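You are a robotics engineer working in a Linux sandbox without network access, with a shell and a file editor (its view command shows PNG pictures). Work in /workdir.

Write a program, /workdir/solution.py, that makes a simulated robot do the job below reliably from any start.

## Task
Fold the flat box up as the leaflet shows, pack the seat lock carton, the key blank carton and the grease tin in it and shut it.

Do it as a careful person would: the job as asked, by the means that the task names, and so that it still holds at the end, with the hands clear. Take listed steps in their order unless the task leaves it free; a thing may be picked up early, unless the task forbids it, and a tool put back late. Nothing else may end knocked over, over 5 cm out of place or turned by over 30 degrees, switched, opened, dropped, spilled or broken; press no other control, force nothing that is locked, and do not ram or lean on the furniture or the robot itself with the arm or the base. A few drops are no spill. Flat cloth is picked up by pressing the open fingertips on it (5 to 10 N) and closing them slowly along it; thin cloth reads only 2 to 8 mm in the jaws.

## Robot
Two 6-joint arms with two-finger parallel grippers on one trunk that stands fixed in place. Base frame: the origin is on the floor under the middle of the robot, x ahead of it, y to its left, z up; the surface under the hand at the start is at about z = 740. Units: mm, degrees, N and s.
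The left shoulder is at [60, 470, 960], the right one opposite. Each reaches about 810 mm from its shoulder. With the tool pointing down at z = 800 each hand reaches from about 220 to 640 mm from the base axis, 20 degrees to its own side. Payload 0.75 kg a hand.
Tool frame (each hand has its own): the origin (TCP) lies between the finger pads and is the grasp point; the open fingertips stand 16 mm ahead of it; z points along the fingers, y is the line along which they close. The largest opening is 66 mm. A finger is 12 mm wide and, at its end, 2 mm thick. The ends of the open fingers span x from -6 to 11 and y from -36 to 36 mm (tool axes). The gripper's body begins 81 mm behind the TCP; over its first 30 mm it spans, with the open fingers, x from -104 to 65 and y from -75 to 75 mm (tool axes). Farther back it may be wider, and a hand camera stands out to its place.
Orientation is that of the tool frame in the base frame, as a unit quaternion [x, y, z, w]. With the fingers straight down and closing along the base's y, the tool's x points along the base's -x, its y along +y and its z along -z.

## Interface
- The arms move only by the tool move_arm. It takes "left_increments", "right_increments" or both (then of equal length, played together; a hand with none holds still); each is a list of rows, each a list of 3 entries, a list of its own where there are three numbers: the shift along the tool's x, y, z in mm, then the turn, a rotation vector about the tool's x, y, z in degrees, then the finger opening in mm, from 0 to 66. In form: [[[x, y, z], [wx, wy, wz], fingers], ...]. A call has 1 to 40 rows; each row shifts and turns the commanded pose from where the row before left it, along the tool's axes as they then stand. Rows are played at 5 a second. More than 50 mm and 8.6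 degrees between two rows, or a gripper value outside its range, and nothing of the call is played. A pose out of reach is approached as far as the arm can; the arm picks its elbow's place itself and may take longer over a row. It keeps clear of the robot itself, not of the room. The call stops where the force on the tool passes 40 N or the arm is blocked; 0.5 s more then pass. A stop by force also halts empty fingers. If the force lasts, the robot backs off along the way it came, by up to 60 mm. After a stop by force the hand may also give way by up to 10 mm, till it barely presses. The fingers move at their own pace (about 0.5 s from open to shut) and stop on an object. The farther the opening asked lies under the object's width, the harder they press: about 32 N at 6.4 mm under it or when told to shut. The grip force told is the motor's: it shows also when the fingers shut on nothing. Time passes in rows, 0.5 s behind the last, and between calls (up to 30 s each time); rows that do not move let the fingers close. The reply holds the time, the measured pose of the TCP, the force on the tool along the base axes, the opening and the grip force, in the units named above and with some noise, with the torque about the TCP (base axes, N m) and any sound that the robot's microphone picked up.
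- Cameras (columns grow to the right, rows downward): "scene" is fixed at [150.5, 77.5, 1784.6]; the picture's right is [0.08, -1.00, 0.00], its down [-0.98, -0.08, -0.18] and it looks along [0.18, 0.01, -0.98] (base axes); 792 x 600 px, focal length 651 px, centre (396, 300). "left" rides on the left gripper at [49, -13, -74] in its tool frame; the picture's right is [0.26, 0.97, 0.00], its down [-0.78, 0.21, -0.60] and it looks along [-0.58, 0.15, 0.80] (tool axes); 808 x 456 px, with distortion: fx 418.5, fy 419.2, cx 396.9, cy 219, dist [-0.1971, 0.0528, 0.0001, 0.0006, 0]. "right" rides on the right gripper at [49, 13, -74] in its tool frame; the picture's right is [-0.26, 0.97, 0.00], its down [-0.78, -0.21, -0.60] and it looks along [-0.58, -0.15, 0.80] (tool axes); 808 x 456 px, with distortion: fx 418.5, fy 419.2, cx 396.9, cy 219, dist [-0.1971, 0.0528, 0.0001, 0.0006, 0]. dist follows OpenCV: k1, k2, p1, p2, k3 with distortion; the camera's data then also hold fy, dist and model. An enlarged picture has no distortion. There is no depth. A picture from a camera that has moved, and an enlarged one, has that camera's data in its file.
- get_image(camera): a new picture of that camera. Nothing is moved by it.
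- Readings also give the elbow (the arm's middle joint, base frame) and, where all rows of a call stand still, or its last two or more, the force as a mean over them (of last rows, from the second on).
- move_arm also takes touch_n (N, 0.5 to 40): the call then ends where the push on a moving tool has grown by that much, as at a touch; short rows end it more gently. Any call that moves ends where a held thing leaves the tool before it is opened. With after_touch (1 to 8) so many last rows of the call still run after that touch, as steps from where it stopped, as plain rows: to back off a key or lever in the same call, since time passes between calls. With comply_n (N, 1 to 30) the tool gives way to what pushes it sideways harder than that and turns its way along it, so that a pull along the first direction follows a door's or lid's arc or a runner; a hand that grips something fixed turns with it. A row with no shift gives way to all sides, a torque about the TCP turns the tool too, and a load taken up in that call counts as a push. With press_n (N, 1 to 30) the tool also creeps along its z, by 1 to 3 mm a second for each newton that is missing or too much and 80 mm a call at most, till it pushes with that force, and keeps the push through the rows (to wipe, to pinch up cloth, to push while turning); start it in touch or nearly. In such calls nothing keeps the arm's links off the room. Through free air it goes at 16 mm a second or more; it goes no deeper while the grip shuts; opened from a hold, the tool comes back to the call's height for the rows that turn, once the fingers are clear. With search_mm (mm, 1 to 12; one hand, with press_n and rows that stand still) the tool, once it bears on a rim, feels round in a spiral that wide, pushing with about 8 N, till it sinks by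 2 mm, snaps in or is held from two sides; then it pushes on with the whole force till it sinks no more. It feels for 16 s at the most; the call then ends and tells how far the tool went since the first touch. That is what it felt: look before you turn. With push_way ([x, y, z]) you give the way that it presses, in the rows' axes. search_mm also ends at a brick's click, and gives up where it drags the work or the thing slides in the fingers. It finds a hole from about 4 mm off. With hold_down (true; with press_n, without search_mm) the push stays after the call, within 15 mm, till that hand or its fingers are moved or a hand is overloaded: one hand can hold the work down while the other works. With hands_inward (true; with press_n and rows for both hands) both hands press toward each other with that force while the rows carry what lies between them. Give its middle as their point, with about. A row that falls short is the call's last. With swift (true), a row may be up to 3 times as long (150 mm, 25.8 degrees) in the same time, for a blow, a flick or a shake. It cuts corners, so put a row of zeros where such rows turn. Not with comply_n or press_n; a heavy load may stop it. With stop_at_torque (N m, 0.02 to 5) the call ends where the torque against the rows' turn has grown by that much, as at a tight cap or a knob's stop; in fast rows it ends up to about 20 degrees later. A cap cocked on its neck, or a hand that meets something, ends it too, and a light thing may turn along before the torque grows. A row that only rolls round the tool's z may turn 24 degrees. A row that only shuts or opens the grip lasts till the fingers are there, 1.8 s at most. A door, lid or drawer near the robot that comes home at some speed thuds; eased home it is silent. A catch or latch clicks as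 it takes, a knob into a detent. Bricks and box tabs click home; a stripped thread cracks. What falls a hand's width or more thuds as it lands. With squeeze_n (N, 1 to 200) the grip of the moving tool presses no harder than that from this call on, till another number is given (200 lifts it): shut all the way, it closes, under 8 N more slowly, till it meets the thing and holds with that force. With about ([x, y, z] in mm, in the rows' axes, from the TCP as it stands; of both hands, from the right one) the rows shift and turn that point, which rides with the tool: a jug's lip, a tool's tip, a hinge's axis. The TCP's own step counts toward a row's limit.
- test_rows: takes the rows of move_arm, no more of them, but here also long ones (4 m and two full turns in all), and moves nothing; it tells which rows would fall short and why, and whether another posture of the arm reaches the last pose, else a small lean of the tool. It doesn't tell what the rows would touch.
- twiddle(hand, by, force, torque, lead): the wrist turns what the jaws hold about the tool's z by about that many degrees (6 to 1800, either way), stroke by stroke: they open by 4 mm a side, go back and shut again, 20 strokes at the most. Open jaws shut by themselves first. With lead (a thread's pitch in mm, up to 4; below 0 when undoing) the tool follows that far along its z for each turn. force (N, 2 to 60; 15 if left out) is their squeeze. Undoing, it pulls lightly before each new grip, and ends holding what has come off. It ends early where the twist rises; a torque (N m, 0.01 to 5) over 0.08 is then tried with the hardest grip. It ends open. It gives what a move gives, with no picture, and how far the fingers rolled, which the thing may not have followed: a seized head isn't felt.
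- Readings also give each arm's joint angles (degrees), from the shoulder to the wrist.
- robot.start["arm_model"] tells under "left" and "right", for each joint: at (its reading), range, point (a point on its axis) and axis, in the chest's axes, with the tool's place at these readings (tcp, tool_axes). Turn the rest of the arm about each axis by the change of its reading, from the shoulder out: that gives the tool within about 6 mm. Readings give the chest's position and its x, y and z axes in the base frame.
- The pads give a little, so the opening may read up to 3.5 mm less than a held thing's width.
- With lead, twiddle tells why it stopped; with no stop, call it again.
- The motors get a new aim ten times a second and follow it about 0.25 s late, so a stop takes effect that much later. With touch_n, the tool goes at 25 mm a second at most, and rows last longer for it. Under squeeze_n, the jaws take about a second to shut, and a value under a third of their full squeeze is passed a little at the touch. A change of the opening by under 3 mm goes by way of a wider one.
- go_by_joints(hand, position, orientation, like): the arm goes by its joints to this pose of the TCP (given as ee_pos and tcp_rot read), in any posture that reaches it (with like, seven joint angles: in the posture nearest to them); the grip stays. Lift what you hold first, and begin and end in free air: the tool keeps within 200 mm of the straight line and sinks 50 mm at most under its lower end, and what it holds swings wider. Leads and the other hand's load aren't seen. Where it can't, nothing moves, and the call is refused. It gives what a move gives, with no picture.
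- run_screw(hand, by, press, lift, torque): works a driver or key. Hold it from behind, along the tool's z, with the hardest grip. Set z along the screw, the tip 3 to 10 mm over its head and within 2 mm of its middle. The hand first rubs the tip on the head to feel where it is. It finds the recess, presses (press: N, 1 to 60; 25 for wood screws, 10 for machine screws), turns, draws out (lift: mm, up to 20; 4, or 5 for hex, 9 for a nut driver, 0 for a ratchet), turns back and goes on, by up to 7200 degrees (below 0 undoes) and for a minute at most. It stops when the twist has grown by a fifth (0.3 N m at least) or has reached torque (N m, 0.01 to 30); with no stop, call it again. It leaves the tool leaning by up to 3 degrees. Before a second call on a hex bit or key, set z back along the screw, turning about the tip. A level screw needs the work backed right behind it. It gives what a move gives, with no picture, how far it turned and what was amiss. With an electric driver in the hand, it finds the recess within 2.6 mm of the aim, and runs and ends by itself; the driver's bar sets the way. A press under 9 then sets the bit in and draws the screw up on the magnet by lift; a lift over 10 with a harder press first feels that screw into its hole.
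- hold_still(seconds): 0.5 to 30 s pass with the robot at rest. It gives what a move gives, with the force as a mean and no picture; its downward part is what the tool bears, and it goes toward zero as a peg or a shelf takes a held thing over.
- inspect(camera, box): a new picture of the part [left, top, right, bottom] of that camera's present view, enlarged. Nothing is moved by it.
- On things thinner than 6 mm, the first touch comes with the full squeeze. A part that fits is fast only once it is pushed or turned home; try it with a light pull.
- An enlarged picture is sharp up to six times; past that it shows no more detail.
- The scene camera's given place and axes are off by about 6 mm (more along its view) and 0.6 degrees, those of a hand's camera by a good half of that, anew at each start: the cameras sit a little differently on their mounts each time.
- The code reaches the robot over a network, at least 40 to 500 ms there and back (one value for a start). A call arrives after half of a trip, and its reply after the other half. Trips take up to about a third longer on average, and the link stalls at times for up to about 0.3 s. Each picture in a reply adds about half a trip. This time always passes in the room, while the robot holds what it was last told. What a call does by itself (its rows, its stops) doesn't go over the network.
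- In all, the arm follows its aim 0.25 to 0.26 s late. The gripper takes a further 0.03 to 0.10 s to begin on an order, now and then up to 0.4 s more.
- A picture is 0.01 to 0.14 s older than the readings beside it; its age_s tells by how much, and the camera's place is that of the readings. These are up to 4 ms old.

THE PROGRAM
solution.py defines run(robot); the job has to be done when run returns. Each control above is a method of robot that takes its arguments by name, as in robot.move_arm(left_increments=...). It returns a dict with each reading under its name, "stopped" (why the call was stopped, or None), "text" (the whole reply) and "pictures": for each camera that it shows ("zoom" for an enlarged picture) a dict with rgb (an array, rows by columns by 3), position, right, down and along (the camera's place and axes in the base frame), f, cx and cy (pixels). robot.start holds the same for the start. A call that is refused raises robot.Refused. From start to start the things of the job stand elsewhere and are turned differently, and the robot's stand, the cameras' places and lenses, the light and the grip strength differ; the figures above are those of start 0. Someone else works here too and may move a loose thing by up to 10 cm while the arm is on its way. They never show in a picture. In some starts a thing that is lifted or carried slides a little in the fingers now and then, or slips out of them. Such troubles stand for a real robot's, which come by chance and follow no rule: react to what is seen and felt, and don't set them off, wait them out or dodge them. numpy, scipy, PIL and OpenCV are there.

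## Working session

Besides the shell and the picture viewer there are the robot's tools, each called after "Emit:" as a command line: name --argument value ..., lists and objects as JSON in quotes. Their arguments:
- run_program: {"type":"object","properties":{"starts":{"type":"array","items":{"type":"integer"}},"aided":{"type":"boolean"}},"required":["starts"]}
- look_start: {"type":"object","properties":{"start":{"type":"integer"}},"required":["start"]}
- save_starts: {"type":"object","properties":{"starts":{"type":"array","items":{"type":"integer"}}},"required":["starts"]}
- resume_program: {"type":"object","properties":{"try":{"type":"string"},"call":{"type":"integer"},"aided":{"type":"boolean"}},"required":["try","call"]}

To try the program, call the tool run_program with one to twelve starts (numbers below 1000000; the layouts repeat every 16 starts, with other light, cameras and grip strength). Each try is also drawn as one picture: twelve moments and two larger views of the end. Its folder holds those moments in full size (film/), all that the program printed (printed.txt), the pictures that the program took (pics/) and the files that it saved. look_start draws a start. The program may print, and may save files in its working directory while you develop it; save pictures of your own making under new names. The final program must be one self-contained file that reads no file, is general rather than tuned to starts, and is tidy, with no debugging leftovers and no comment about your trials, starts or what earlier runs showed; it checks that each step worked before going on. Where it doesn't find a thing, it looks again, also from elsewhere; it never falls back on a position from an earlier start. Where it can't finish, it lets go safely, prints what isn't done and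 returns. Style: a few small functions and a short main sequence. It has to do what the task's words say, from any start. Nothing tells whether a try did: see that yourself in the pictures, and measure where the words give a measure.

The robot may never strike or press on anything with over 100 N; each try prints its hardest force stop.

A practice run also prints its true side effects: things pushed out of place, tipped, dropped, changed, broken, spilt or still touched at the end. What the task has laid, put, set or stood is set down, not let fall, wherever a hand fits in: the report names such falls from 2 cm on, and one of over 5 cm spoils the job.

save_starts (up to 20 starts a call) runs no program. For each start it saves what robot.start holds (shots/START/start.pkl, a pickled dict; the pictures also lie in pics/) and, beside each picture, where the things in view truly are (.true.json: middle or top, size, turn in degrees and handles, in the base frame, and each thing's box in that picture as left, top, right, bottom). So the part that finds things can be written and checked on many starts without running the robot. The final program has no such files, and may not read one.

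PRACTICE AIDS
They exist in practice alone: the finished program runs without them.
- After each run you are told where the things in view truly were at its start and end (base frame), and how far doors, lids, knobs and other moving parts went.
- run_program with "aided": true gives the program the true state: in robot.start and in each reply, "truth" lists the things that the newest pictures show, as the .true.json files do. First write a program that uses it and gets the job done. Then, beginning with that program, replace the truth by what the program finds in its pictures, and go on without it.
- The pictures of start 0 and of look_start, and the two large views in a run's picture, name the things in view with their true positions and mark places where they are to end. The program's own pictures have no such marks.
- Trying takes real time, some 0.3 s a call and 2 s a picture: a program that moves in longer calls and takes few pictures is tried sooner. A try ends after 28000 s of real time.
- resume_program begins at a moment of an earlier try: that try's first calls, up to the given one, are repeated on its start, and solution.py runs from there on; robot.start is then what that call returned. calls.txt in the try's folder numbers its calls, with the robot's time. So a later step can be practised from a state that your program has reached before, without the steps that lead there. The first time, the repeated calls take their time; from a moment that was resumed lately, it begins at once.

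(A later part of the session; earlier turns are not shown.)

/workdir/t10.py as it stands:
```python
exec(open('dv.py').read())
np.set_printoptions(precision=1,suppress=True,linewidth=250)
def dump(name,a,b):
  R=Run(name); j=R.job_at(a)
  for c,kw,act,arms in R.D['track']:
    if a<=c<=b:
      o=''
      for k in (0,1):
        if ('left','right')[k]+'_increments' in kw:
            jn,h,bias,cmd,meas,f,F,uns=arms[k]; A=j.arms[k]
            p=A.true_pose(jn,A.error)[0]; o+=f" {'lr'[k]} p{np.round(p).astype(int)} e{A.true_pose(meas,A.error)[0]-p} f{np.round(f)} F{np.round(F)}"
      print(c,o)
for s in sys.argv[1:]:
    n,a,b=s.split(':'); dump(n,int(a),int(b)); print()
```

Emit:
run_program --starts '[0,2,4,5,7,8]' --aided true

```text
start 0: the program ran to its end; ended at 971 s after 595 calls; force stops 1, the hardest at 40 N; side effects: none; picture: runs/062_start0/film.png
truly, at the start (base frame, mm): flat box middle [374.0, 86.0, 741.0], turned 9.0 degrees; seat lock carton middle [328.0, -274.0, 751.0], turned -96.0 degrees; flat box inside top [374.0, 88.0, 743.0], turned 9.0 degrees; key blank carton middle [487.0, -122.0, 749.0], turned 166.0 degrees; grease tin middle [358.0, 450.0, 750.0], turned -23.0 degrees; flat box inner wall middle [397.0, -58.0, 741.0], turned to 0.0 degrees (shut 90.0, open 0.0); flat box wall top middle [393.0, -32.0, 741.0], turned to -0.0 degrees (shut 90.0, open 0.0); flat box left front ear middle [285.0, -24.0, 741.0], turned to -0.0 degrees (shut 90.0, open 0.0); flat box front wall middle [389.0, -5.0, 741.0], turned to -0.0 degrees (shut 90.0, open 0.0); flat box lid middle [345.0, 264.0, 741.0], turned to 0.0 degrees (shut 90.0, open 0.0); flat box back wall middle [359.0, 178.0, 741.0], turned to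 -0.0 degrees (shut 90.0, open 0.0); flat box left side middle [270.0, 70.0, 741.0], turned to -0.0 degrees (shut 90.0, open 0.0); flat box right front ear middle [493.0, 9.0, 741.0], turned to -0.0 degrees (shut 90.0, open 0.0); flat box right lid wing middle [438.0, 282.0, 741.0], turned to 0.0 degrees (shut 90.0, open 0.0); flat box left lid wing middle [251.0, 252.0, 741.0], turned to 0.0 degrees (shut 90.0, open 0.0); flat box right back ear middle [463.0, 194.0, 741.0], turned to 0.0 degrees (shut 90.0, open 0.0)
truly, at the end (base frame, mm): flat box middle [385.0, -113.0, 741.0], turned 1.0 degrees; flat box inside top [385.0, -112.0, 743.0], turned 1.0 degrees
truly, parts that move: flat box inner wall turns from 90 (shut) to 0 (open) degrees: 0 at the start, 0 to 106.2 on the way, 88.9 at the end; flat box wall top turns from 90 (shut) to 0 (open) degrees: -0 at the start, -0 to 109 on the way, 90.3 at the end; flat box left front ear turns from 90 (shut) to 0 (open) degrees: -0 at the start, -6.3 to 143.6 on the way, 89.6 at the end; flat box front wall turns from 90 (shut) to 0 (open) degrees: -0 at the start, -0 to 95.5 on the way, 89.4 at the end; flat box lid turns from 90 (shut) to 0 (open) degrees: 0 at the start, -0.6 to 92.5 on the way, 92.5 at the end; flat box back wall turns from 90 (shut) to 0 (open) degrees: -0 at the start, -0.6 to 90.6 on the way, 87.5 at the end; flat box left side turns from 90 (shut) to 0 (open) degrees: -0 at the start, -0 to 138.4 on the way, 89.6 at the end; flat box right front ear turns from 90 (shut) to 0 (open) degrees: -0 at the start, -1.1 to 141.8 on the way, 89.6 at the end
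93 Folding the far side: stopped in row 6 (left hand): the force on the tool passed its limit at 40 N (the readings are from after the stop); the commanded pose is now the measured one
595 The box is folded, packed and shut.
BRIEF 595 cpu51 970.8 seat key  slide SETBACK@93 slide slide FS=-1/69x2 NS=-1/71 FBE=87/87 NBE=89/89 FFE=-1/74 NFE=74/76 top=54/54+1 front=45/45 drag front=90/90 clicks2:80+98 FBE=93/95 NBE=93/93 drag FW=91/92 NW=91/91 slip flap=51/51 drag back=24/25 seat key  grea packedx4 drag lid=92/91 | (385,-113,0.8) err(5.5,-0.4,0.3) front89 top90 inner89 lid92 flap87/90 FFE90 FW91 NS90 NFE90 NBE91 NW91/105

start 2: the program ran to its end; ended at 844 s after 525 calls; force stops 0; side effects: none; picture: runs/062_start2/film.png
truly, at the start (base frame, mm): flat box middle [489.0, -12.0, 741.0], turned -8.0 degrees; seat lock carton middle [318.0, -81.0, 751.0], turned -90.0 degrees; flat box inside top [489.0, -10.0, 743.0], turned -8.0 degrees; key blank carton middle [385.0, -316.0, 749.0], turned -42.0 degrees; grease tin middle [425.0, 429.0, 750.0], turned -164.0 degrees; flat box left lid wing middle [420.0, 183.0, 741.0], turned to 0.0 degrees (shut 90.0, open 0.0); flat box left back ear middle [397.0, 94.0, 741.0], turned to 0.0 degrees (shut 90.0, open 0.0); flat box lid middle [513.0, 167.0, 741.0], turned to -0.0 degrees (shut 90.0, open 0.0); flat box inner wall middle [469.0, -157.0, 741.0], turned to 0.0 degrees (shut 90.0, open 0.0); flat box back wall middle [501.0, 80.0, 741.0], turned to -0.0 degrees (shut 90.0, open 0.0); flat box lid flap middle [524.0, 249.0, 741.0], turned to 0.0 degrees (shut 90.0, open 0.0); flat box wall top middle [473.0, -130.0, 741.0], turned to -0.0 degrees (shut 90.0, open 0.0); flat box left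 side middle [385.0, 2.0, 741.0], turned to -0.0 degrees (shut 90.0, open 0.0); flat box front wall middle [476.0, -104.0, 741.0], turned to -0.0 degrees (shut 90.0, open 0.0); flat box left front ear middle [372.0, -92.0, 741.0], turned to -0.0 degrees (shut 90.0, open 0.0); flat box right lid wing middle [607.0, 157.0, 741.0], turned to 0.0 degrees (shut 90.0, open 0.0)
truly, at the end (base frame, mm): flat box middle [389.0, -116.0, 742.0], turned -1.0 degrees; seat lock carton middle [535.0, -274.0, 751.0], turned 0.0 degrees; flat box inside top [389.0, -115.0, 743.0], turned -1.0 degrees; key blank carton middle [444.0, -368.0, 749.0], turned 0.0 degrees; grease tin middle [425.0, 429.0, 750.0], turned -164.0 degrees; flat box wall top middle [388.0, -183.0, 789.0], turned to 81.6 degrees (shut 90.0, open 0.0); flat box front wall middle [388.0, -186.0, 765.0], turned to 89.4 degrees (shut 90.0, open 0.0); flat box inner wall middle [388.0, -179.0, 766.0], turned to 97.4 degrees (shut 90.0, open 0.0); flat box right front ear middle [441.0, -184.0, 766.0], turned to 89.6 degrees (shut 90.0, open 0.0); flat box left side middle [308.0, -115.0, 765.0], turned to 90.5 degrees (shut 90.0, open 0.0); flat box lid flap middle [396.0, 147.0, 742.0], turned to 0.0 degrees (shut 90.0, open 0.0); flat box left lid wing middle [317.0, 68.0, 759.0], turned to 90.8 degrees (shut 90.0, open 0.0); flat box right side middle [471.0, -118.0, 765.0], turned to 88.8 degrees (shut 90.0, open 0.0); flat box left back ear middle [336.0, -51.0, 765.0], turned to 92.2 degrees (shut 90.0, open 0.0); flat box lid middle [394.0, 64.0, 741.0], turned to 0.1 degrees (shut 90.0, open 0.0); flat box right back ear middle [446.0, -53.0, 766.0], turned to 92.4 degrees (shut 90.0, open 0.0)
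truly, parts that move: flat box left lid wing turns from 90 (shut) to 0 (open) degrees: 0 at the start, 0 to 172 on the way, 90.8 at the end; flat box left back ear turns from 90 (shut) to 0 (open) degrees: 0 at the start, -7.6 to 172 on the way, 92.2 at the end; flat box lid turns from 90 (shut) to 0 (open) degrees: -0 at the start, -0.2 to 0.7 on the way, 0.1 at the end; flat box inner wall turns from 90 (shut) to 0 (open) degrees: 0 at the start, 0 to 99.7 on the way, 97.4 at the end; flat box back wall turns from 90 (shut) to 0 (open) degrees: -0 at the start, -0.5 to 1 on the way, -0.1 at the end; flat box lid flap turns from 90 (shut) to 0 (open) degrees: 0 at the start, 0 to 0.4 on the way, 0 at the end; flat box wall top turns from 90 (shut) to 0 (open) degrees: -0 at the start, -0 to 103.7 on the way, 81.6 at the end; flat box left side turns from 90 (shut) to 0 (open) degrees: -0 at the start, -0 to 139.1 on the way, 90.5 at the end
408 Folding the flap: the finger slips off the card's edge
431 Folding the flap: the finger slips off the card's edge
454 Folding the flap: the finger slips off the card's edge
477 Folding the flap: the finger slips off the card's edge
517 Folding the flap: the finger slips off the card's edge
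525 Not done (the flap does not stay folded): the seat lock carton is not packed, the key blank carton is not packed, the grease tin is not packed, the lid is not shut
BRIEF 525 cpu45 844.1 seat key  slide slide FS=-1/70 NS=-1/72 FBE=88/89 NBE=88/91 FFE=-1/71 NFE=72/77 top=51/51+1 front=46/46 front=90/90 clicks2:81+98 FBE=92/94 NBE=92/93 drag FW=91/92 NW=91/90 slip SETBACK@408 slip SETBACK@431 slip SETBACK@454 slip SETBACK@477 drag slip SETBACK@517 SETBACK@525 | (389,-116,-1.1) err(0.4,2.4,0.3) front89 top82/90 inner97/90 FS89 FBE92/98 FW91 NS90 NBE92 NW91/122

start 4: the program ran to its end; ended at 974 s after 539 calls; force stops 0; side effects: none; picture: runs/062_start4/film.png
truly, at the start (base frame, mm): flat box middle [469.0, 28.0, 741.0], turned 172.0 degrees; seat lock carton middle [511.0, -390.0, 751.0], turned 124.0 degrees; flat box inside top [469.0, 27.0, 743.0], turned 172.0 degrees; key blank carton middle [296.0, -505.0, 749.0], turned -92.0 degrees; grease tin middle [436.0, 266.0, 750.0], turned 140.0 degrees; flat box right side middle [365.0, 43.0, 741.0], turned to -0.0 degrees (shut 90.0, open 0.0); flat box right front ear middle [378.0, 137.0, 741.0], turned to -0.0 degrees (shut 90.0, open 0.0); flat box right back ear middle [352.0, -48.0, 741.0], turned to 0.0 degrees (shut 90.0, open 0.0); flat box front wall middle [482.0, 120.0, 741.0], turned to -0.0 degrees (shut 90.0, open 0.0); flat box wall top middle [486.0, 147.0, 741.0], turned to -0.0 degrees (shut 90.0, open 0.0); flat box inner wall middle [489.0, 173.0, 741.0], turned to 0.0 degrees (shut 90.0, open 0.0); flat box back wall middle [456.0, -64.0, 741.0], turned to -0.0 degrees (shut 90.0, open 0.0); flat box right lid wing middle [350.0, -140.0, 741.0],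 turned to 0.0 degrees (shut 90.0, open 0.0); flat box left side middle [573.0, 14.0, 741.0], turned to -0.0 degrees (shut 90.0, open 0.0); flat box left front ear middle [586.0, 108.0, 741.0], turned to -0.0 degrees (shut 90.0, open 0.0); flat box lid flap middle [433.0, -232.0, 741.0], turned to 0.0 degrees (shut 90.0, open 0.0)
truly, at the end (base frame, mm): flat box middle [390.0, 116.0, 742.0], turned -178.0 degrees; seat lock carton middle [511.0, -390.0, 751.0], turned 124.0 degrees; flat box inside top [390.0, 114.0, 743.0], turned -178.0 degrees; key blank carton middle [296.0, -505.0, 749.0], turned -92.0 degrees; grease tin middle [569.0, 298.0, 750.0], turned 140.0 degrees; flat box wall top middle [387.0, 182.0, 789.0], turned to 87.8 degrees (shut 90.0, open 0.0); flat box front wall middle [387.0, 185.0, 765.0], turned to 89.4 degrees (shut 90.0, open 0.0); flat box inner wall middle [387.0, 178.0, 766.0], turned to 91.4 degrees (shut 90.0, open 0.0); flat box left front ear middle [440.0, 184.0, 766.0], turned to 89.6 degrees (shut 90.0, open 0.0); flat box right side middle [308.0, 112.0, 765.0], turned to 90.1 degrees (shut 90.0, open 0.0); flat box lid flap middle [401.0, -147.0, 742.0], turned to 0.0 degrees (shut 90.0, open 0.0); flat box right lid wing middle [321.0, -70.0, 759.0], turned to 91.1 degrees (shut 90.0, open 0.0); flat box left side middle [472.0, 119.0, 765.0], turned to 89.1 degrees (shut 90.0, open 0.0); flat box right back ear middle [338.0, 49.0, 765.0], turned to 93.2 degrees (shut 90.0, open 0.0); flat box lid middle [397.0, -64.0, 741.0], turned to 0.0 degrees (shut 90.0, open 0.0); flat box left back ear middle [448.0, 55.0, 765.0], turned to 95.7 degrees (shut 90.0, open 0.0)
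truly, parts that move: flat box right side turns from 90 (shut) to 0 (open) degrees: -0 at the start, -0 to 138 on the way, 90.1 at the end; flat box right front ear turns from 90 (shut) to 0 (open) degrees: -0 at the start, -5.5 to 145.6 on the way, 89.6 at the end; flat box right back ear turns from 90 (shut) to 0 (open) degrees: 0 at the start, -5.5 to 172 on the way, 93.2 at the end; flat box front wall turns from 90 (shut) to 0 (open) degrees: -0 at the start, -0 to 99.4 on the way, 89.4 at the end; flat box wall top turns from 90 (shut) to 0 (open) degrees: -0 at the start, -0 to 106.8 on the way, 87.8 at the end; flat box inner wall turns from 90 (shut) to 0 (open) degrees: 0 at the start, 0 to 107.4 on the way, 91.4 at the end; flat box back wall turns from 90 (shut) to 0 (open) degrees: -0 at the start, -0.6 to 1.2 on the way, -0.1 at the end; flat box right lid wing turns from 90 (shut) to 0 (open) degrees: 0 at the start, 0 to 172 on the way, 91.1 at the end
439 Folding the flap: the finger slips off the card's edge
462 Folding the flap: the finger slips off the card's edge
485 Folding the flap: the finger slips off the card's edge
508 Folding the flap: the finger slips off the card's edge
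531 Folding the flap: the finger slips off the card's edge
539 Not done (the flap does not stay folded): the seat lock carton is not packed, the key blank carton is not packed, the grease tin is not packed, the lid is not shut
BRIEF 539 cpu48 973.2 grea slide slide FS=-1/69 NS=-1/71 FBE=92/99x2 NBE=88/95 FFE=-1/69 NFE=75/79 top=53/55+1 front=48/50 grea drag front=90/91 clicks2:80+98 FBE=96/95 NBE=94/91 drag FW=91/92 NW=91/91 slip SETBACK@439 slip SETBACK@462 slip SETBACK@485 slip SETBACK@508 slip SETBACK@531 SETBACK@539 | (390,116,2.3) err(2.6,-1.4,0.2) front89 top88 inner91 FS89 FFE90 FBE96/99 NS90 NBE93 NW91

start 5: the program ran to its end; ended at 1097 s after 669 calls; force stops 2, the hardest at 40 N; side effects: none; picture: runs/062_start5/film.png
truly, at the start (base frame, mm): flat box middle [475.0, 20.0, 741.0], turned -14.0 degrees; seat lock carton middle [442.0, -217.0, 751.0], turned -175.0 degrees; flat box inside top [475.0, 22.0, 743.0], turned -14.0 degrees; key blank carton middle [463.0, -324.0, 749.0], turned -7.0 degrees; grease tin middle [669.0, 398.0, 750.0], turned 157.0 degrees; flat box left back ear middle [395.0, 135.0, 741.0], turned to 0.0 degrees (shut 90.0, open 0.0); flat box left lid wing middle [428.0, 221.0, 741.0], turned to 0.0 degrees (shut 90.0, open 0.0); flat box back wall middle [497.0, 110.0, 741.0], turned to -0.0 degrees (shut 90.0, open 0.0); flat box lid middle [519.0, 195.0, 741.0], turned to -0.0 degrees (shut 90.0, open 0.0); flat box left side middle [373.0, 46.0, 741.0], turned to -0.0 degrees (shut 90.0, open 0.0); flat box inner wall middle [439.0, -122.0, 741.0], turned to 0.0 degrees (shut 90.0, open 0.0); flat box wall top middle [445.0, -96.0, 741.0], turned to -0.0 degrees (shut 90.0, open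 0.0); flat box lid flap middle [539.0, 275.0, 741.0], turned to 0.0 degrees (shut 90.0, open 0.0); flat box front wall middle [452.0, -70.0, 741.0], turned to -0.0 degrees (shut 90.0, open 0.0); flat box left front ear middle [350.0, -46.0, 741.0], turned to -0.0 degrees (shut 90.0, open 0.0); flat box right front ear middle [553.0, -98.0, 741.0], turned to -0.0 degrees (shut 90.0, open 0.0)
truly, at the end (base frame, mm): flat box middle [390.0, -116.0, 741.0], turned 0.0 degrees; flat box inside top [390.0, -114.0, 743.0], turned 0.0 degrees; flat box wall top middle [390.0, -182.0, 789.0], turned to 84.9 degrees (shut 90.0, open 0.0)
truly, parts that move: flat box left back ear turns from 90 (shut) to 0 (open) degrees: 0 at the start, -6.4 to 172 on the way, 89.5 at the end; flat box left lid wing turns from 90 (shut) to 0 (open) degrees: 0 at the start, 0 to 172 on the way, 90.2 at the end; flat box back wall turns from 90 (shut) to 0 (open) degrees: -0 at the start, -0.8 to 90.6 on the way, 87.5 at the end; flat box lid turns from 90 (shut) to 0 (open) degrees: -0 at the start, -0.3 to 95 on the way, 95 at the end; flat box left side turns from 90 (shut) to 0 (open) degrees: -0 at the start, -0.6 to 138.4 on the way, 89.8 at the end; flat box inner wall turns from 90 (shut) to 0 (open) degrees: 0 at the start, -0.5 to 101.3 on the way, 94.3 at the end; flat box wall top turns from 90 (shut) to 0 (open) degrees: -0 at the start, -0 to 107 on the way, 84.9 at the end; flat box lid flap turns from 90 (shut) to 0 (open) degrees: 0 at the start, 0 to 107.9 on the way, 84.7 at the end
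110 Putting the seat lock carton aside: stopped in row 6 (right hand): the held thing left the tool; the commanded pose is now the measured one
138 Putting the key blank carton aside: missed the key blank carton
158 Folding the far side: stopped in row 2 (right hand): the force on the tool passed its limit at 40 N (the readings are from after the stop); the commanded pose is now the measured one
187 Folding the far side: stopped in row 2 (left hand): the force on the tool passed its limit at 40 N (the readings are from after the stop); the commanded pose is now the measured one
669 The box is folded, packed and shut.
BRIEF 669 cpu77 1096.7 SETBACK@110 seat SETBACK@138 slide SETBACK@158 slide SETBACK@187 slide FS=-1/70x3 NS=-1/72 FBE=86/87 NBE=86/86 FFE=-1/71 NFE=72/72 top=53/52+1 front=45/45 front=89/89 clicks2:83+96 drag FBE=92/94 NBE=91/91 drag FW=91/91 NW=91/115 slip flap=47/46 drag back=23/23 seat key  grea packedx4 drag lid=95/93 | (390,-116,-0.0) err(-2.6,-0.0,0.2) front89 top85/90 inner94/90 lid95 flap85/88 FS90 FFE90 FW90 NS90 NFE90 NW90/113

start 7: the program ran to its end; ended at 636 s after 368 calls; force stops 0; side effects: none; picture: runs/062_start7/film.png
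truly, at the start (base frame, mm): flat box middle [390.0, -153.0, 741.0], turned -3.0 degrees; seat lock carton middle [603.0, -414.0, 751.0], turned -55.0 degrees; flat box inside top [390.0, -152.0, 743.0], turned -3.0 degrees; key blank carton middle [385.0, -519.0, 749.0], turned 137.0 degrees; grease tin middle [312.0, 196.0, 750.0], turned -135.0 degrees; flat box left lid wing middle [303.0, 34.0, 741.0], turned to 0.0 degrees (shut 90.0, open 0.0); flat box left back ear middle [289.0, -57.0, 741.0], turned to 0.0 degrees (shut 90.0, open 0.0); flat box lid middle [398.0, 27.0, 741.0], turned to 0.0 degrees (shut 90.0, open 0.0); flat box back wall middle [394.0, -61.0, 741.0], turned to -0.0 degrees (shut 90.0, open 0.0); flat box left side middle [285.0, -149.0, 741.0], turned to -0.0 degrees (shut 90.0, open 0.0); flat box lid flap middle [401.0, 109.0, 741.0], turned to 0.0 degrees (shut 90.0, open 0.0); flat box inner wall middle [383.0, -299.0, 741.0], turned to 0.0 degrees (shut 90.0, open 0.0); flat box left front ear middle [281.0, -244.0, 741.0], turned to -0.0 degrees (shut 90.0, open 0.0); flat box wall top middle [385.0, -273.0, 741.0], turned to -0.0 degrees (shut 90.0, open 0.0); flat box front wall middle [386.0, -246.0, 741.0], turned to -0.0 degrees (shut 90.0, open 0.0); flat box right lid wing middle [492.0, 25.0, 741.0], turned to 0.0 degrees (shut 90.0, open 0.0)
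truly, at the end (base frame, mm): flat box middle [394.0, -14.0, 742.0], turned 2.0 degrees; seat lock carton middle [603.0, -414.0, 751.0], turned -55.0 degrees; flat box inside top [394.0, -13.0, 743.0], turned 2.0 degrees; key blank carton middle [385.0, -519.0, 749.0], turned 137.0 degrees; grease tin middle [589.0, 300.0, 750.0], turned -135.0 degrees; flat box wall top middle [396.0, -81.0, 790.0], turned to 70.5 degrees (shut 90.0, open 0.0); flat box inner wall middle [396.0, -75.0, 768.0], turned to 104.8 degrees (shut 90.0, open 0.0); flat box front wall middle [396.0, -84.0, 765.0], turned to 89.4 degrees (shut 90.0, open 0.0); flat box right front ear middle [449.0, -79.0, 766.0], turned to 89.6 degrees (shut 90.0, open 0.0); flat box left front ear middle [343.0, -82.0, 766.0], turned to 89.6 degrees (shut 90.0, open 0.0); flat box right side middle [476.0, -12.0, 765.0], turned to 88.3 degrees (shut 90.0, open 0.0); flat box left side middle [312.0, -17.0, 765.0], turned to 88.3 degrees (shut 90.0, open 0.0); flat box right back ear middle [447.0, 55.0, 766.0], turned to 87.0 degrees (shut 90.0, open 0.0); flat box left back ear middle [336.0, 50.0, 766.0], turned to 88.3 degrees (shut 90.0, open 0.0); flat box back wall middle [391.0, 78.0, 742.0], turned to -0.1 degrees (shut 90.0, open 0.0); flat box lid flap middle [385.0, 249.0, 742.0], turned to 0.3 degrees (shut 90.0, open 0.0)
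truly, parts that move: flat box left lid wing turns from 90 (shut) to 0 (open) degrees: 0 at the start, 0 to 0.7 on the way, 0.5 at the end; flat box left back ear turns from 90 (shut) to 0 (open) degrees: 0 at the start, -7.8 to 170.4 on the way, 88.3 at the end; flat box lid turns from 90 (shut) to 0 (open) degrees: 0 at the start, -0.1 to 0.2 on the way, 0 at the end; flat box back wall turns from 90 (shut) to 0 (open) degrees: -0 at the start, -1.4 to 1.3 on the way, -0.1 at the end; flat box left side turns from 90 (shut) to 0 (open) degrees: -0 at the start, -0 to 139.2 on the way, 88.3 at the end; flat box lid flap turns from 90 (shut) to 0 (open) degrees: 0 at the start, 0 to 0.4 on the way, 0.3 at the end; flat box inner wall turns from 90 (shut) to 0 (open) degrees: 0 at the start, 0 to 110.2 on the way, 104.8 at the end; flat box left front ear turns from 90 (shut) to 0 (open) degrees: -0 at the start, -7.9 to 143 on the way, 89.6 at the end
177 Folding the near back ear: out of reach
194 Folding the near back ear: out of reach
368 Not done (the box has moved): the seat lock carton is not packed, the key blank carton is not packed, the grease tin is not packed, the lid is not shut
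BRIEF 368 cpu39 636.4 grea slide slide FS=-1/70 NS=-1/72 FBE=87/88 SETBACK@177 SETBACK@194 drag NBE=89/86x3 FFE=-1/73 NFE=74/74 top=56/57+1 front=48/49 front=90/90 SETBACK@366 | (394,-14,1.7) err(5.4,-1.5,0.4) front90 top71/90 inner104/90 FS88 FFE90 FBE87/93 NS88 NFE90 NBE88/75

start 8: the program ran to its end; ended at 939 s after 612 calls; force stops 0; side effects: none; picture: runs/062_start8/film.png
truly, at the start (base frame, mm): flat box middle [412.0, -2.0, 741.0], turned 19.0 degrees; seat lock carton middle [446.0, -297.0, 751.0], turned -120.0 degrees; flat box inside top [411.0, 0.0, 743.0], turned 19.0 degrees; key blank carton middle [338.0, -325.0, 749.0], turned 176.0 degrees; grease tin middle [439.0, 394.0, 750.0], turned -37.0 degrees; flat box left back ear middle [282.0, 51.0, 741.0], turned to 0.0 degrees (shut 90.0, open 0.0); flat box left lid wing middle [262.0, 140.0, 741.0], turned to 0.0 degrees (shut 90.0, open 0.0); flat box left front ear middle [344.0, -126.0, 741.0], turned to -0.0 degrees (shut 90.0, open 0.0); flat box back wall middle [381.0, 86.0, 741.0], turned to -0.0 degrees (shut 90.0, open 0.0); flat box lid middle [352.0, 169.0, 741.0], turned to 0.0 degrees (shut 90.0, open 0.0); flat box left side middle [312.0, -36.0, 741.0], turned to -0.0 degrees (shut 90.0, open 0.0); flat box lid flap middle [324.0, 247.0, 741.0], turned to 0.0 degrees (shut 90.0, open 0.0); flat box inner wall middle [460.0, -139.0, 741.0], turned to 0.0 degrees (shut 90.0, open 0.0); flat box wall top middle [451.0, -114.0, 741.0], turned to -0.0 degrees (shut 90.0, open 0.0); flat box front wall middle [442.0, -89.0, 741.0], turned to -0.0 degrees (shut 90.0, open 0.0); flat box right lid wing middle [440.0, 203.0, 741.0], turned to 0.0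 degrees (shut 90.0, open 0.0)
truly, at the end (base frame, mm): flat box middle [393.0, -118.0, 742.0], turned -3.0 degrees; seat lock carton middle [540.0, -273.0, 751.0], turned 179.0 degrees; flat box inside top [393.0, -116.0, 743.0], turned -3.0 degrees; key blank carton middle [454.0, -365.0, 749.0], turned 179.0 degrees; grease tin middle [439.0, 394.0, 750.0], turned -37.0 degrees; flat box inner wall middle [389.0, -199.0, 794.0], turned to 56.0 degrees (shut 90.0, open 0.0); flat box wall top middle [388.0, -219.0, 779.0], turned to 47.0 degrees (shut 90.0, open 0.0); flat box left front ear middle [329.0, -187.0, 772.0], turned to 76.9 degrees (shut 90.0, open 0.0); flat box front wall middle [389.0, -203.0, 758.0], turned to 45.5 degrees (shut 90.0, open 0.0); flat box right front ear middle [450.0, -194.0, 772.0], turned to 74.9 degrees (shut 90.0, open 0.0); flat box left side middle [305.0, -113.0, 764.0], turned to 73.2 degrees (shut 90.0, open 0.0); flat box lid flap middle [405.0, 145.0, 742.0], turned to 0.0 degrees (shut 90.0, open 0.0); flat box left lid wing middle [325.0, 69.0, 759.0], turned to 90.1 degrees (shut 90.0, open 0.0); flat box left back ear middle [333.0, -50.0, 772.0], turned to 92.9 degrees (shut 90.0, open 0.0); flat box right side middle [481.0, -122.0, 764.0], turned to 74.9 degrees (shut 90.0, open 0.0); flat box lid middle [402.0, 63.0, 741.0], turned to 0.0 degrees (shut 90.0, open 0.0)
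truly, parts that move: flat box left back ear turns from 90 (shut) to 0 (open) degrees: 0 at the start, -5.6 to 172 on the way, 92.9 at the end; flat box left lid wing turns from 90 (shut) to 0 (open) degrees: 0 at the start, 0 to 172 on the way, 90.1 at the end; flat box left front ear turns from 90 (shut) to 0 (open) degrees: -0 at the start, -5.6 to 141.7 on the way, 76.9 at the end; flat box back wall turns from 90 (shut) to 0 (open) degrees: -0 at the start, -0.7 to 1.1 on the way, -0.1 at the end; flat box lid turns from 90 (shut) to 0 (open) degrees: 0 at the start, -0.2 to 0.8 on the way, 0 at the end; flat box left side turns from 90 (shut) to 0 (open) degrees: -0 at the start, -0 to 137.9 on the way, 73.2 at the end; flat box lid flap turns from 90 (shut) to 0 (open) degrees: 0 at the start, 0 to 0.3 on the way, 0 at the end; flat box inner wall turns from 90 (shut) to 0 (open) degrees: 0 at the start, 0 to 110.4 on the way, 56 at the end
512 Folding the flap: the finger slips off the card's edge
535 Folding the flap: the finger slips off the card's edge
558 Folding the flap: the finger slips off the card's edge
581 Folding the flap: the finger slips off the card's edge
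604 Folding the flap: the finger slips off the card's edge
612 Not done (the flap does not stay folded): the seat lock carton is not packed, the key blank carton is not packed, the grease tin is not packed, the lid is not shut
BRIEF 612 cpu52 938.7 seat key  slide slide slide slide slide FS=-1/70 drag NS=-1/71 FBE=86/88 NBE=89/91 FFE=-1/72 NFE=72/74 top=54/54+1 front=46/44 front=90/90 clicks0:70+106 NBE=93/93 drag FW=-1/91 NW=90/90 slip SETBACK@512 slip SETBACK@535 slip SETBACK@558 slip SETBACK@581 slip SETBACK@604 SETBACK@612 | (393,-118,-2.6) err(-6.1,0.4,-0.3) front46/90 top47/90 inner56/90 FS75/90 FFE75/90 NS73/90 NFE77/90 NBE93 NW90
```

```bash
cd /workdir; python3 t10.py 062_start2:395:408 062_start4:430:434 062_start8:503:507 | cut -c1-200; grep -A8 "crease_flap" runs/062_start0/log.txt | cut -c1-150;  grep -A8 "crease_flap" runs/062_start2/log.txt | cut -c1-150; grep -A8 "crease_flap" runs/062_start4/log.txt | cut -c1-150
```

```text
395  r p[390  38 763] e[-1.1 -1.4 -4.9] f[0. 0. 0.] F[-8. -9.  5.]
396  r p[390  38 757] e[-0.2  0.1 -0.3] f[  0.   0. -16.] F[ 1.  0. 23.]
399  l p[385 170 870] e[-1.2 -1.4 -0.5] f[0. 0. 0.] F[-6.  6.  1.]
400  l p[385 170 764] e[-1.  -0.6 -1.1] f[0. 0. 0.] F[ 2. -0.  4.]
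401  l p[385 164 759] e[ 1.1 -3.1  1.3] f[  1. -17.  -3.] F[-12.  25.   7.] r p[390  38 757] e[ 0.1 -0.3 -0.4] f[ -0.   8. -16.] F[ 0. -7. 17.]
402  l p[385 156 784] e[-15.4 -31.9   5.7] f[  1. -17.  -7.] F[ 0.  0. -6.] r p[390  38 757] e[ 0.5 -0.2 -0.3] f[ -0.   8. -16.] F[ -4. -13.  16.]
403  l p[385 170 763] e[ 0.5 -0.3  1.2] f[0. 0. 0.] F[ 1. -0.  4.] r p[390  38 757] e[ 0.2 -0.1 -0.2] f[  0.   0. -16.] F[ 1.  1. 15.]
404  l p[385 170 870] e[ 3.4 -2.2  0.4] f[0. 0. 0.] F[ 1. -2. -6.]
405  l p[385 170 764] e[-1.1  0.6 -0.9] f[0. 0. 0.] F[0. 0. 3.]
406  l p[385 164 759] e[ 0.3 -6.   1.4] f[  1. -18.  -3.] F[-10.  22.   5.] r p[390  38 757] e[ 0.5 -0.4 -0.2] f[ -0.   9. -16.] F[ 3. -6. 15.]
407  l p[385 156 784] e[-16.  -33.3   5.2] f[  1. -18.  -8.] F[ 0.  0. -7.] r p[390  38 757] e[ 0.5  0.1 -0.3] f[ -0.   9. -16.] F[ 4. -2. 14.]
408  l p[385 170 763] e[0.5 1.4 0.4] f[0. 0. 0.] F[-2.  1.  4.] r p[390  38 757] e[ 0.3  0.2 -0.1] f[  0.   0. -16.] F[ 6.  9. 14.]

430  r p[ 395 -166  870] e[ 1.5 -0.2 -0.9] f[0. 0. 0.] F[-7. -6.  1.]
431  r p[ 395 -166  764] e[ 0.4 -0.3  0. ] f[0. 0. 0.] F[1. 1. 4.]
432  l p[396 -32 757] e[-0.6 -1.9  0.1] f[ -0.  -8. -16.] F[-2. 10. 18.] r p[ 395 -160  759] e[0.9 2.1 0.2] f[ 0. 17. -3.] F[-11. -24.   6.]
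433  l p[396 -32 757] e[-0.5 -2.   0.1] f[ -0.  -8. -16.] F[-2.  8. 17.] r p[ 395 -152  784] e[-19.2  32.9   3.8] f[ 0. 17. -7.] F[-1. -0. -6.]
434  l p[396 -32 757] e[-0.5 -1.9  0.2] f[  0.   0. -16.] F[ 6. -7. 16.] r p[ 395 -166  763] e[-1.  -0.3 -1. ] f[0. 0. 0.] F[-1. -1.  3.]

503  l p[389 165 870] e[-0.3 -0.6 -0.7] f[0. 0. 0.] F[-7.  5.  1.]
504  l p[389 165 764] e[-1.4 -0.5 -1.3] f[0. 0. 0.] F[ 2. -0.  4.]
505  l p[389 159 759] e[ 0.1 -3.3  1. ] f[  1. -17.  -3.] F[-8. 21.  9.] r p[393  33 757] e[ 2.1  0.8 -1. ] f[ -0.   8. -16.] F[ 3. -6. 17.]
506  l p[390 151 784] e[-18.  -32.6   2.9] f[  1. -17.  -7.] F[ 1. -0. -6.] r p[393  33 757] e[ 2.1  0.9 -0.9] f[ -0.   8. -16.] F[-2. -9. 16.]
507  l p[389 165 763] e[-0.1  0.2 -0.4] f[0. 0. 0.] F[ 0. -0.  4.] r p[393  33 757] e[ 2.   0.8 -0.9] f[  0.   0. -16.] F[ 6.  9. 14.]

== 431 crease_flap flap
  bring 431
  look 436 hold (392,-114,1.3) err(6.0,0.2,0.5) top90 inner89 FS89 FBE93/97 FW91 NS91 NBE93 NW91
  slip 443
  look 457  (390,-116,0.3) err(5.3,0.3,0.4) front89 top90 inner89 flap51 FS89 FBE93/97 FW91 NS91 NBE93 NW91
== 457 raise_back back
  bring 457
  room 457
  look 464  (390,-116,0.3) err(5.3,0.4,0.4) front89 top90 inner89 flap51 FS89 FFE90 FW91 NS91 NBE93 NW91
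== 393 crease_flap flap
  bring 393
  look 398 hold (392,-108,1.8) err(0.5,2.3,0.5) top82/90 inner98/90 FS89 FBE92/98 FW91 NS91 NBE92 NW91
  slip 405
PRINT 408 Folding the flap: the finger slips off the card's edge
  look 416  (388,-115,-0.3) err(0.6,2.4,0.4) front89 top82/90 inner98/90 FS89 FBE92/98 FW91 NS91 NBE92 NW91
  bring 416
  look 421 hold (388,-114,-0.6) err(0.7,2.4,0.6) top82/90 inner98/90 FS89 FBE92/98 FW91 NS91 NBE92 NW91
  slip 428
== 424 crease_flap flap
  bring 424
  look 429 hold (394,112,-0.8) err(2.9,-1.5,-0.3) top88 inner91 FS89 FBE96 FW91 NS90 NBE93 NW91
  slip 436
PRINT 439 Folding the flap: the finger slips off the card's edge
  look 447  (393,113,-0.5) err(2.4,-1.8,-0.1) front89 top88 inner91 FS89 FBE96 FW91 NS90 NBE93 NW91
  bring 447
  look 452 hold (394,112,-0.8) err(2.7,-1.6,0.2) top88 inner91 FS89 FBE96 FW91 NS90 NBE93 NW91
  slip 459
```

```bash
cd /workdir; ls
```

```text
bot.py
build
cal.py
cal0.py
col.py
d1.py
dry.py
dry2.py
dry3.py
dry4.py
dv.py
e1.py
e10.py
e11.py
e12.py
e13.py
e14.py
e15.py
e16.py
e17.py
e18.py
e19.py
e2.py
e20.py
e21.py
e22.py
e23.py
e24.py
e25.py
e26.py
e3.py
e4.py
e5.py
e6.py
e7.py
e8.py
e9.py
ed.py
fits0.pkl
geo.py
kin.py
lay.pkl
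lay.py
lib0.py
mk
model.py
mont.py
p1.py
p2.py
pics
plot.py
rect0.py
runs
shape.py
shots
sk.py
sk2.py
solution.py
src
src_058
src_059
src_061
start0
t1.py
t10.py
t11.py
t12.py
t13.py
t14.py
t15.py
t16.py
t2.py
t3.py
t4.py
t5.py
t6.py
t7.py
t8.py
t9.py
tv1.py
v1.py
v2.py
v3.py
v4.py
v5.py
v6.py
vis.py
```

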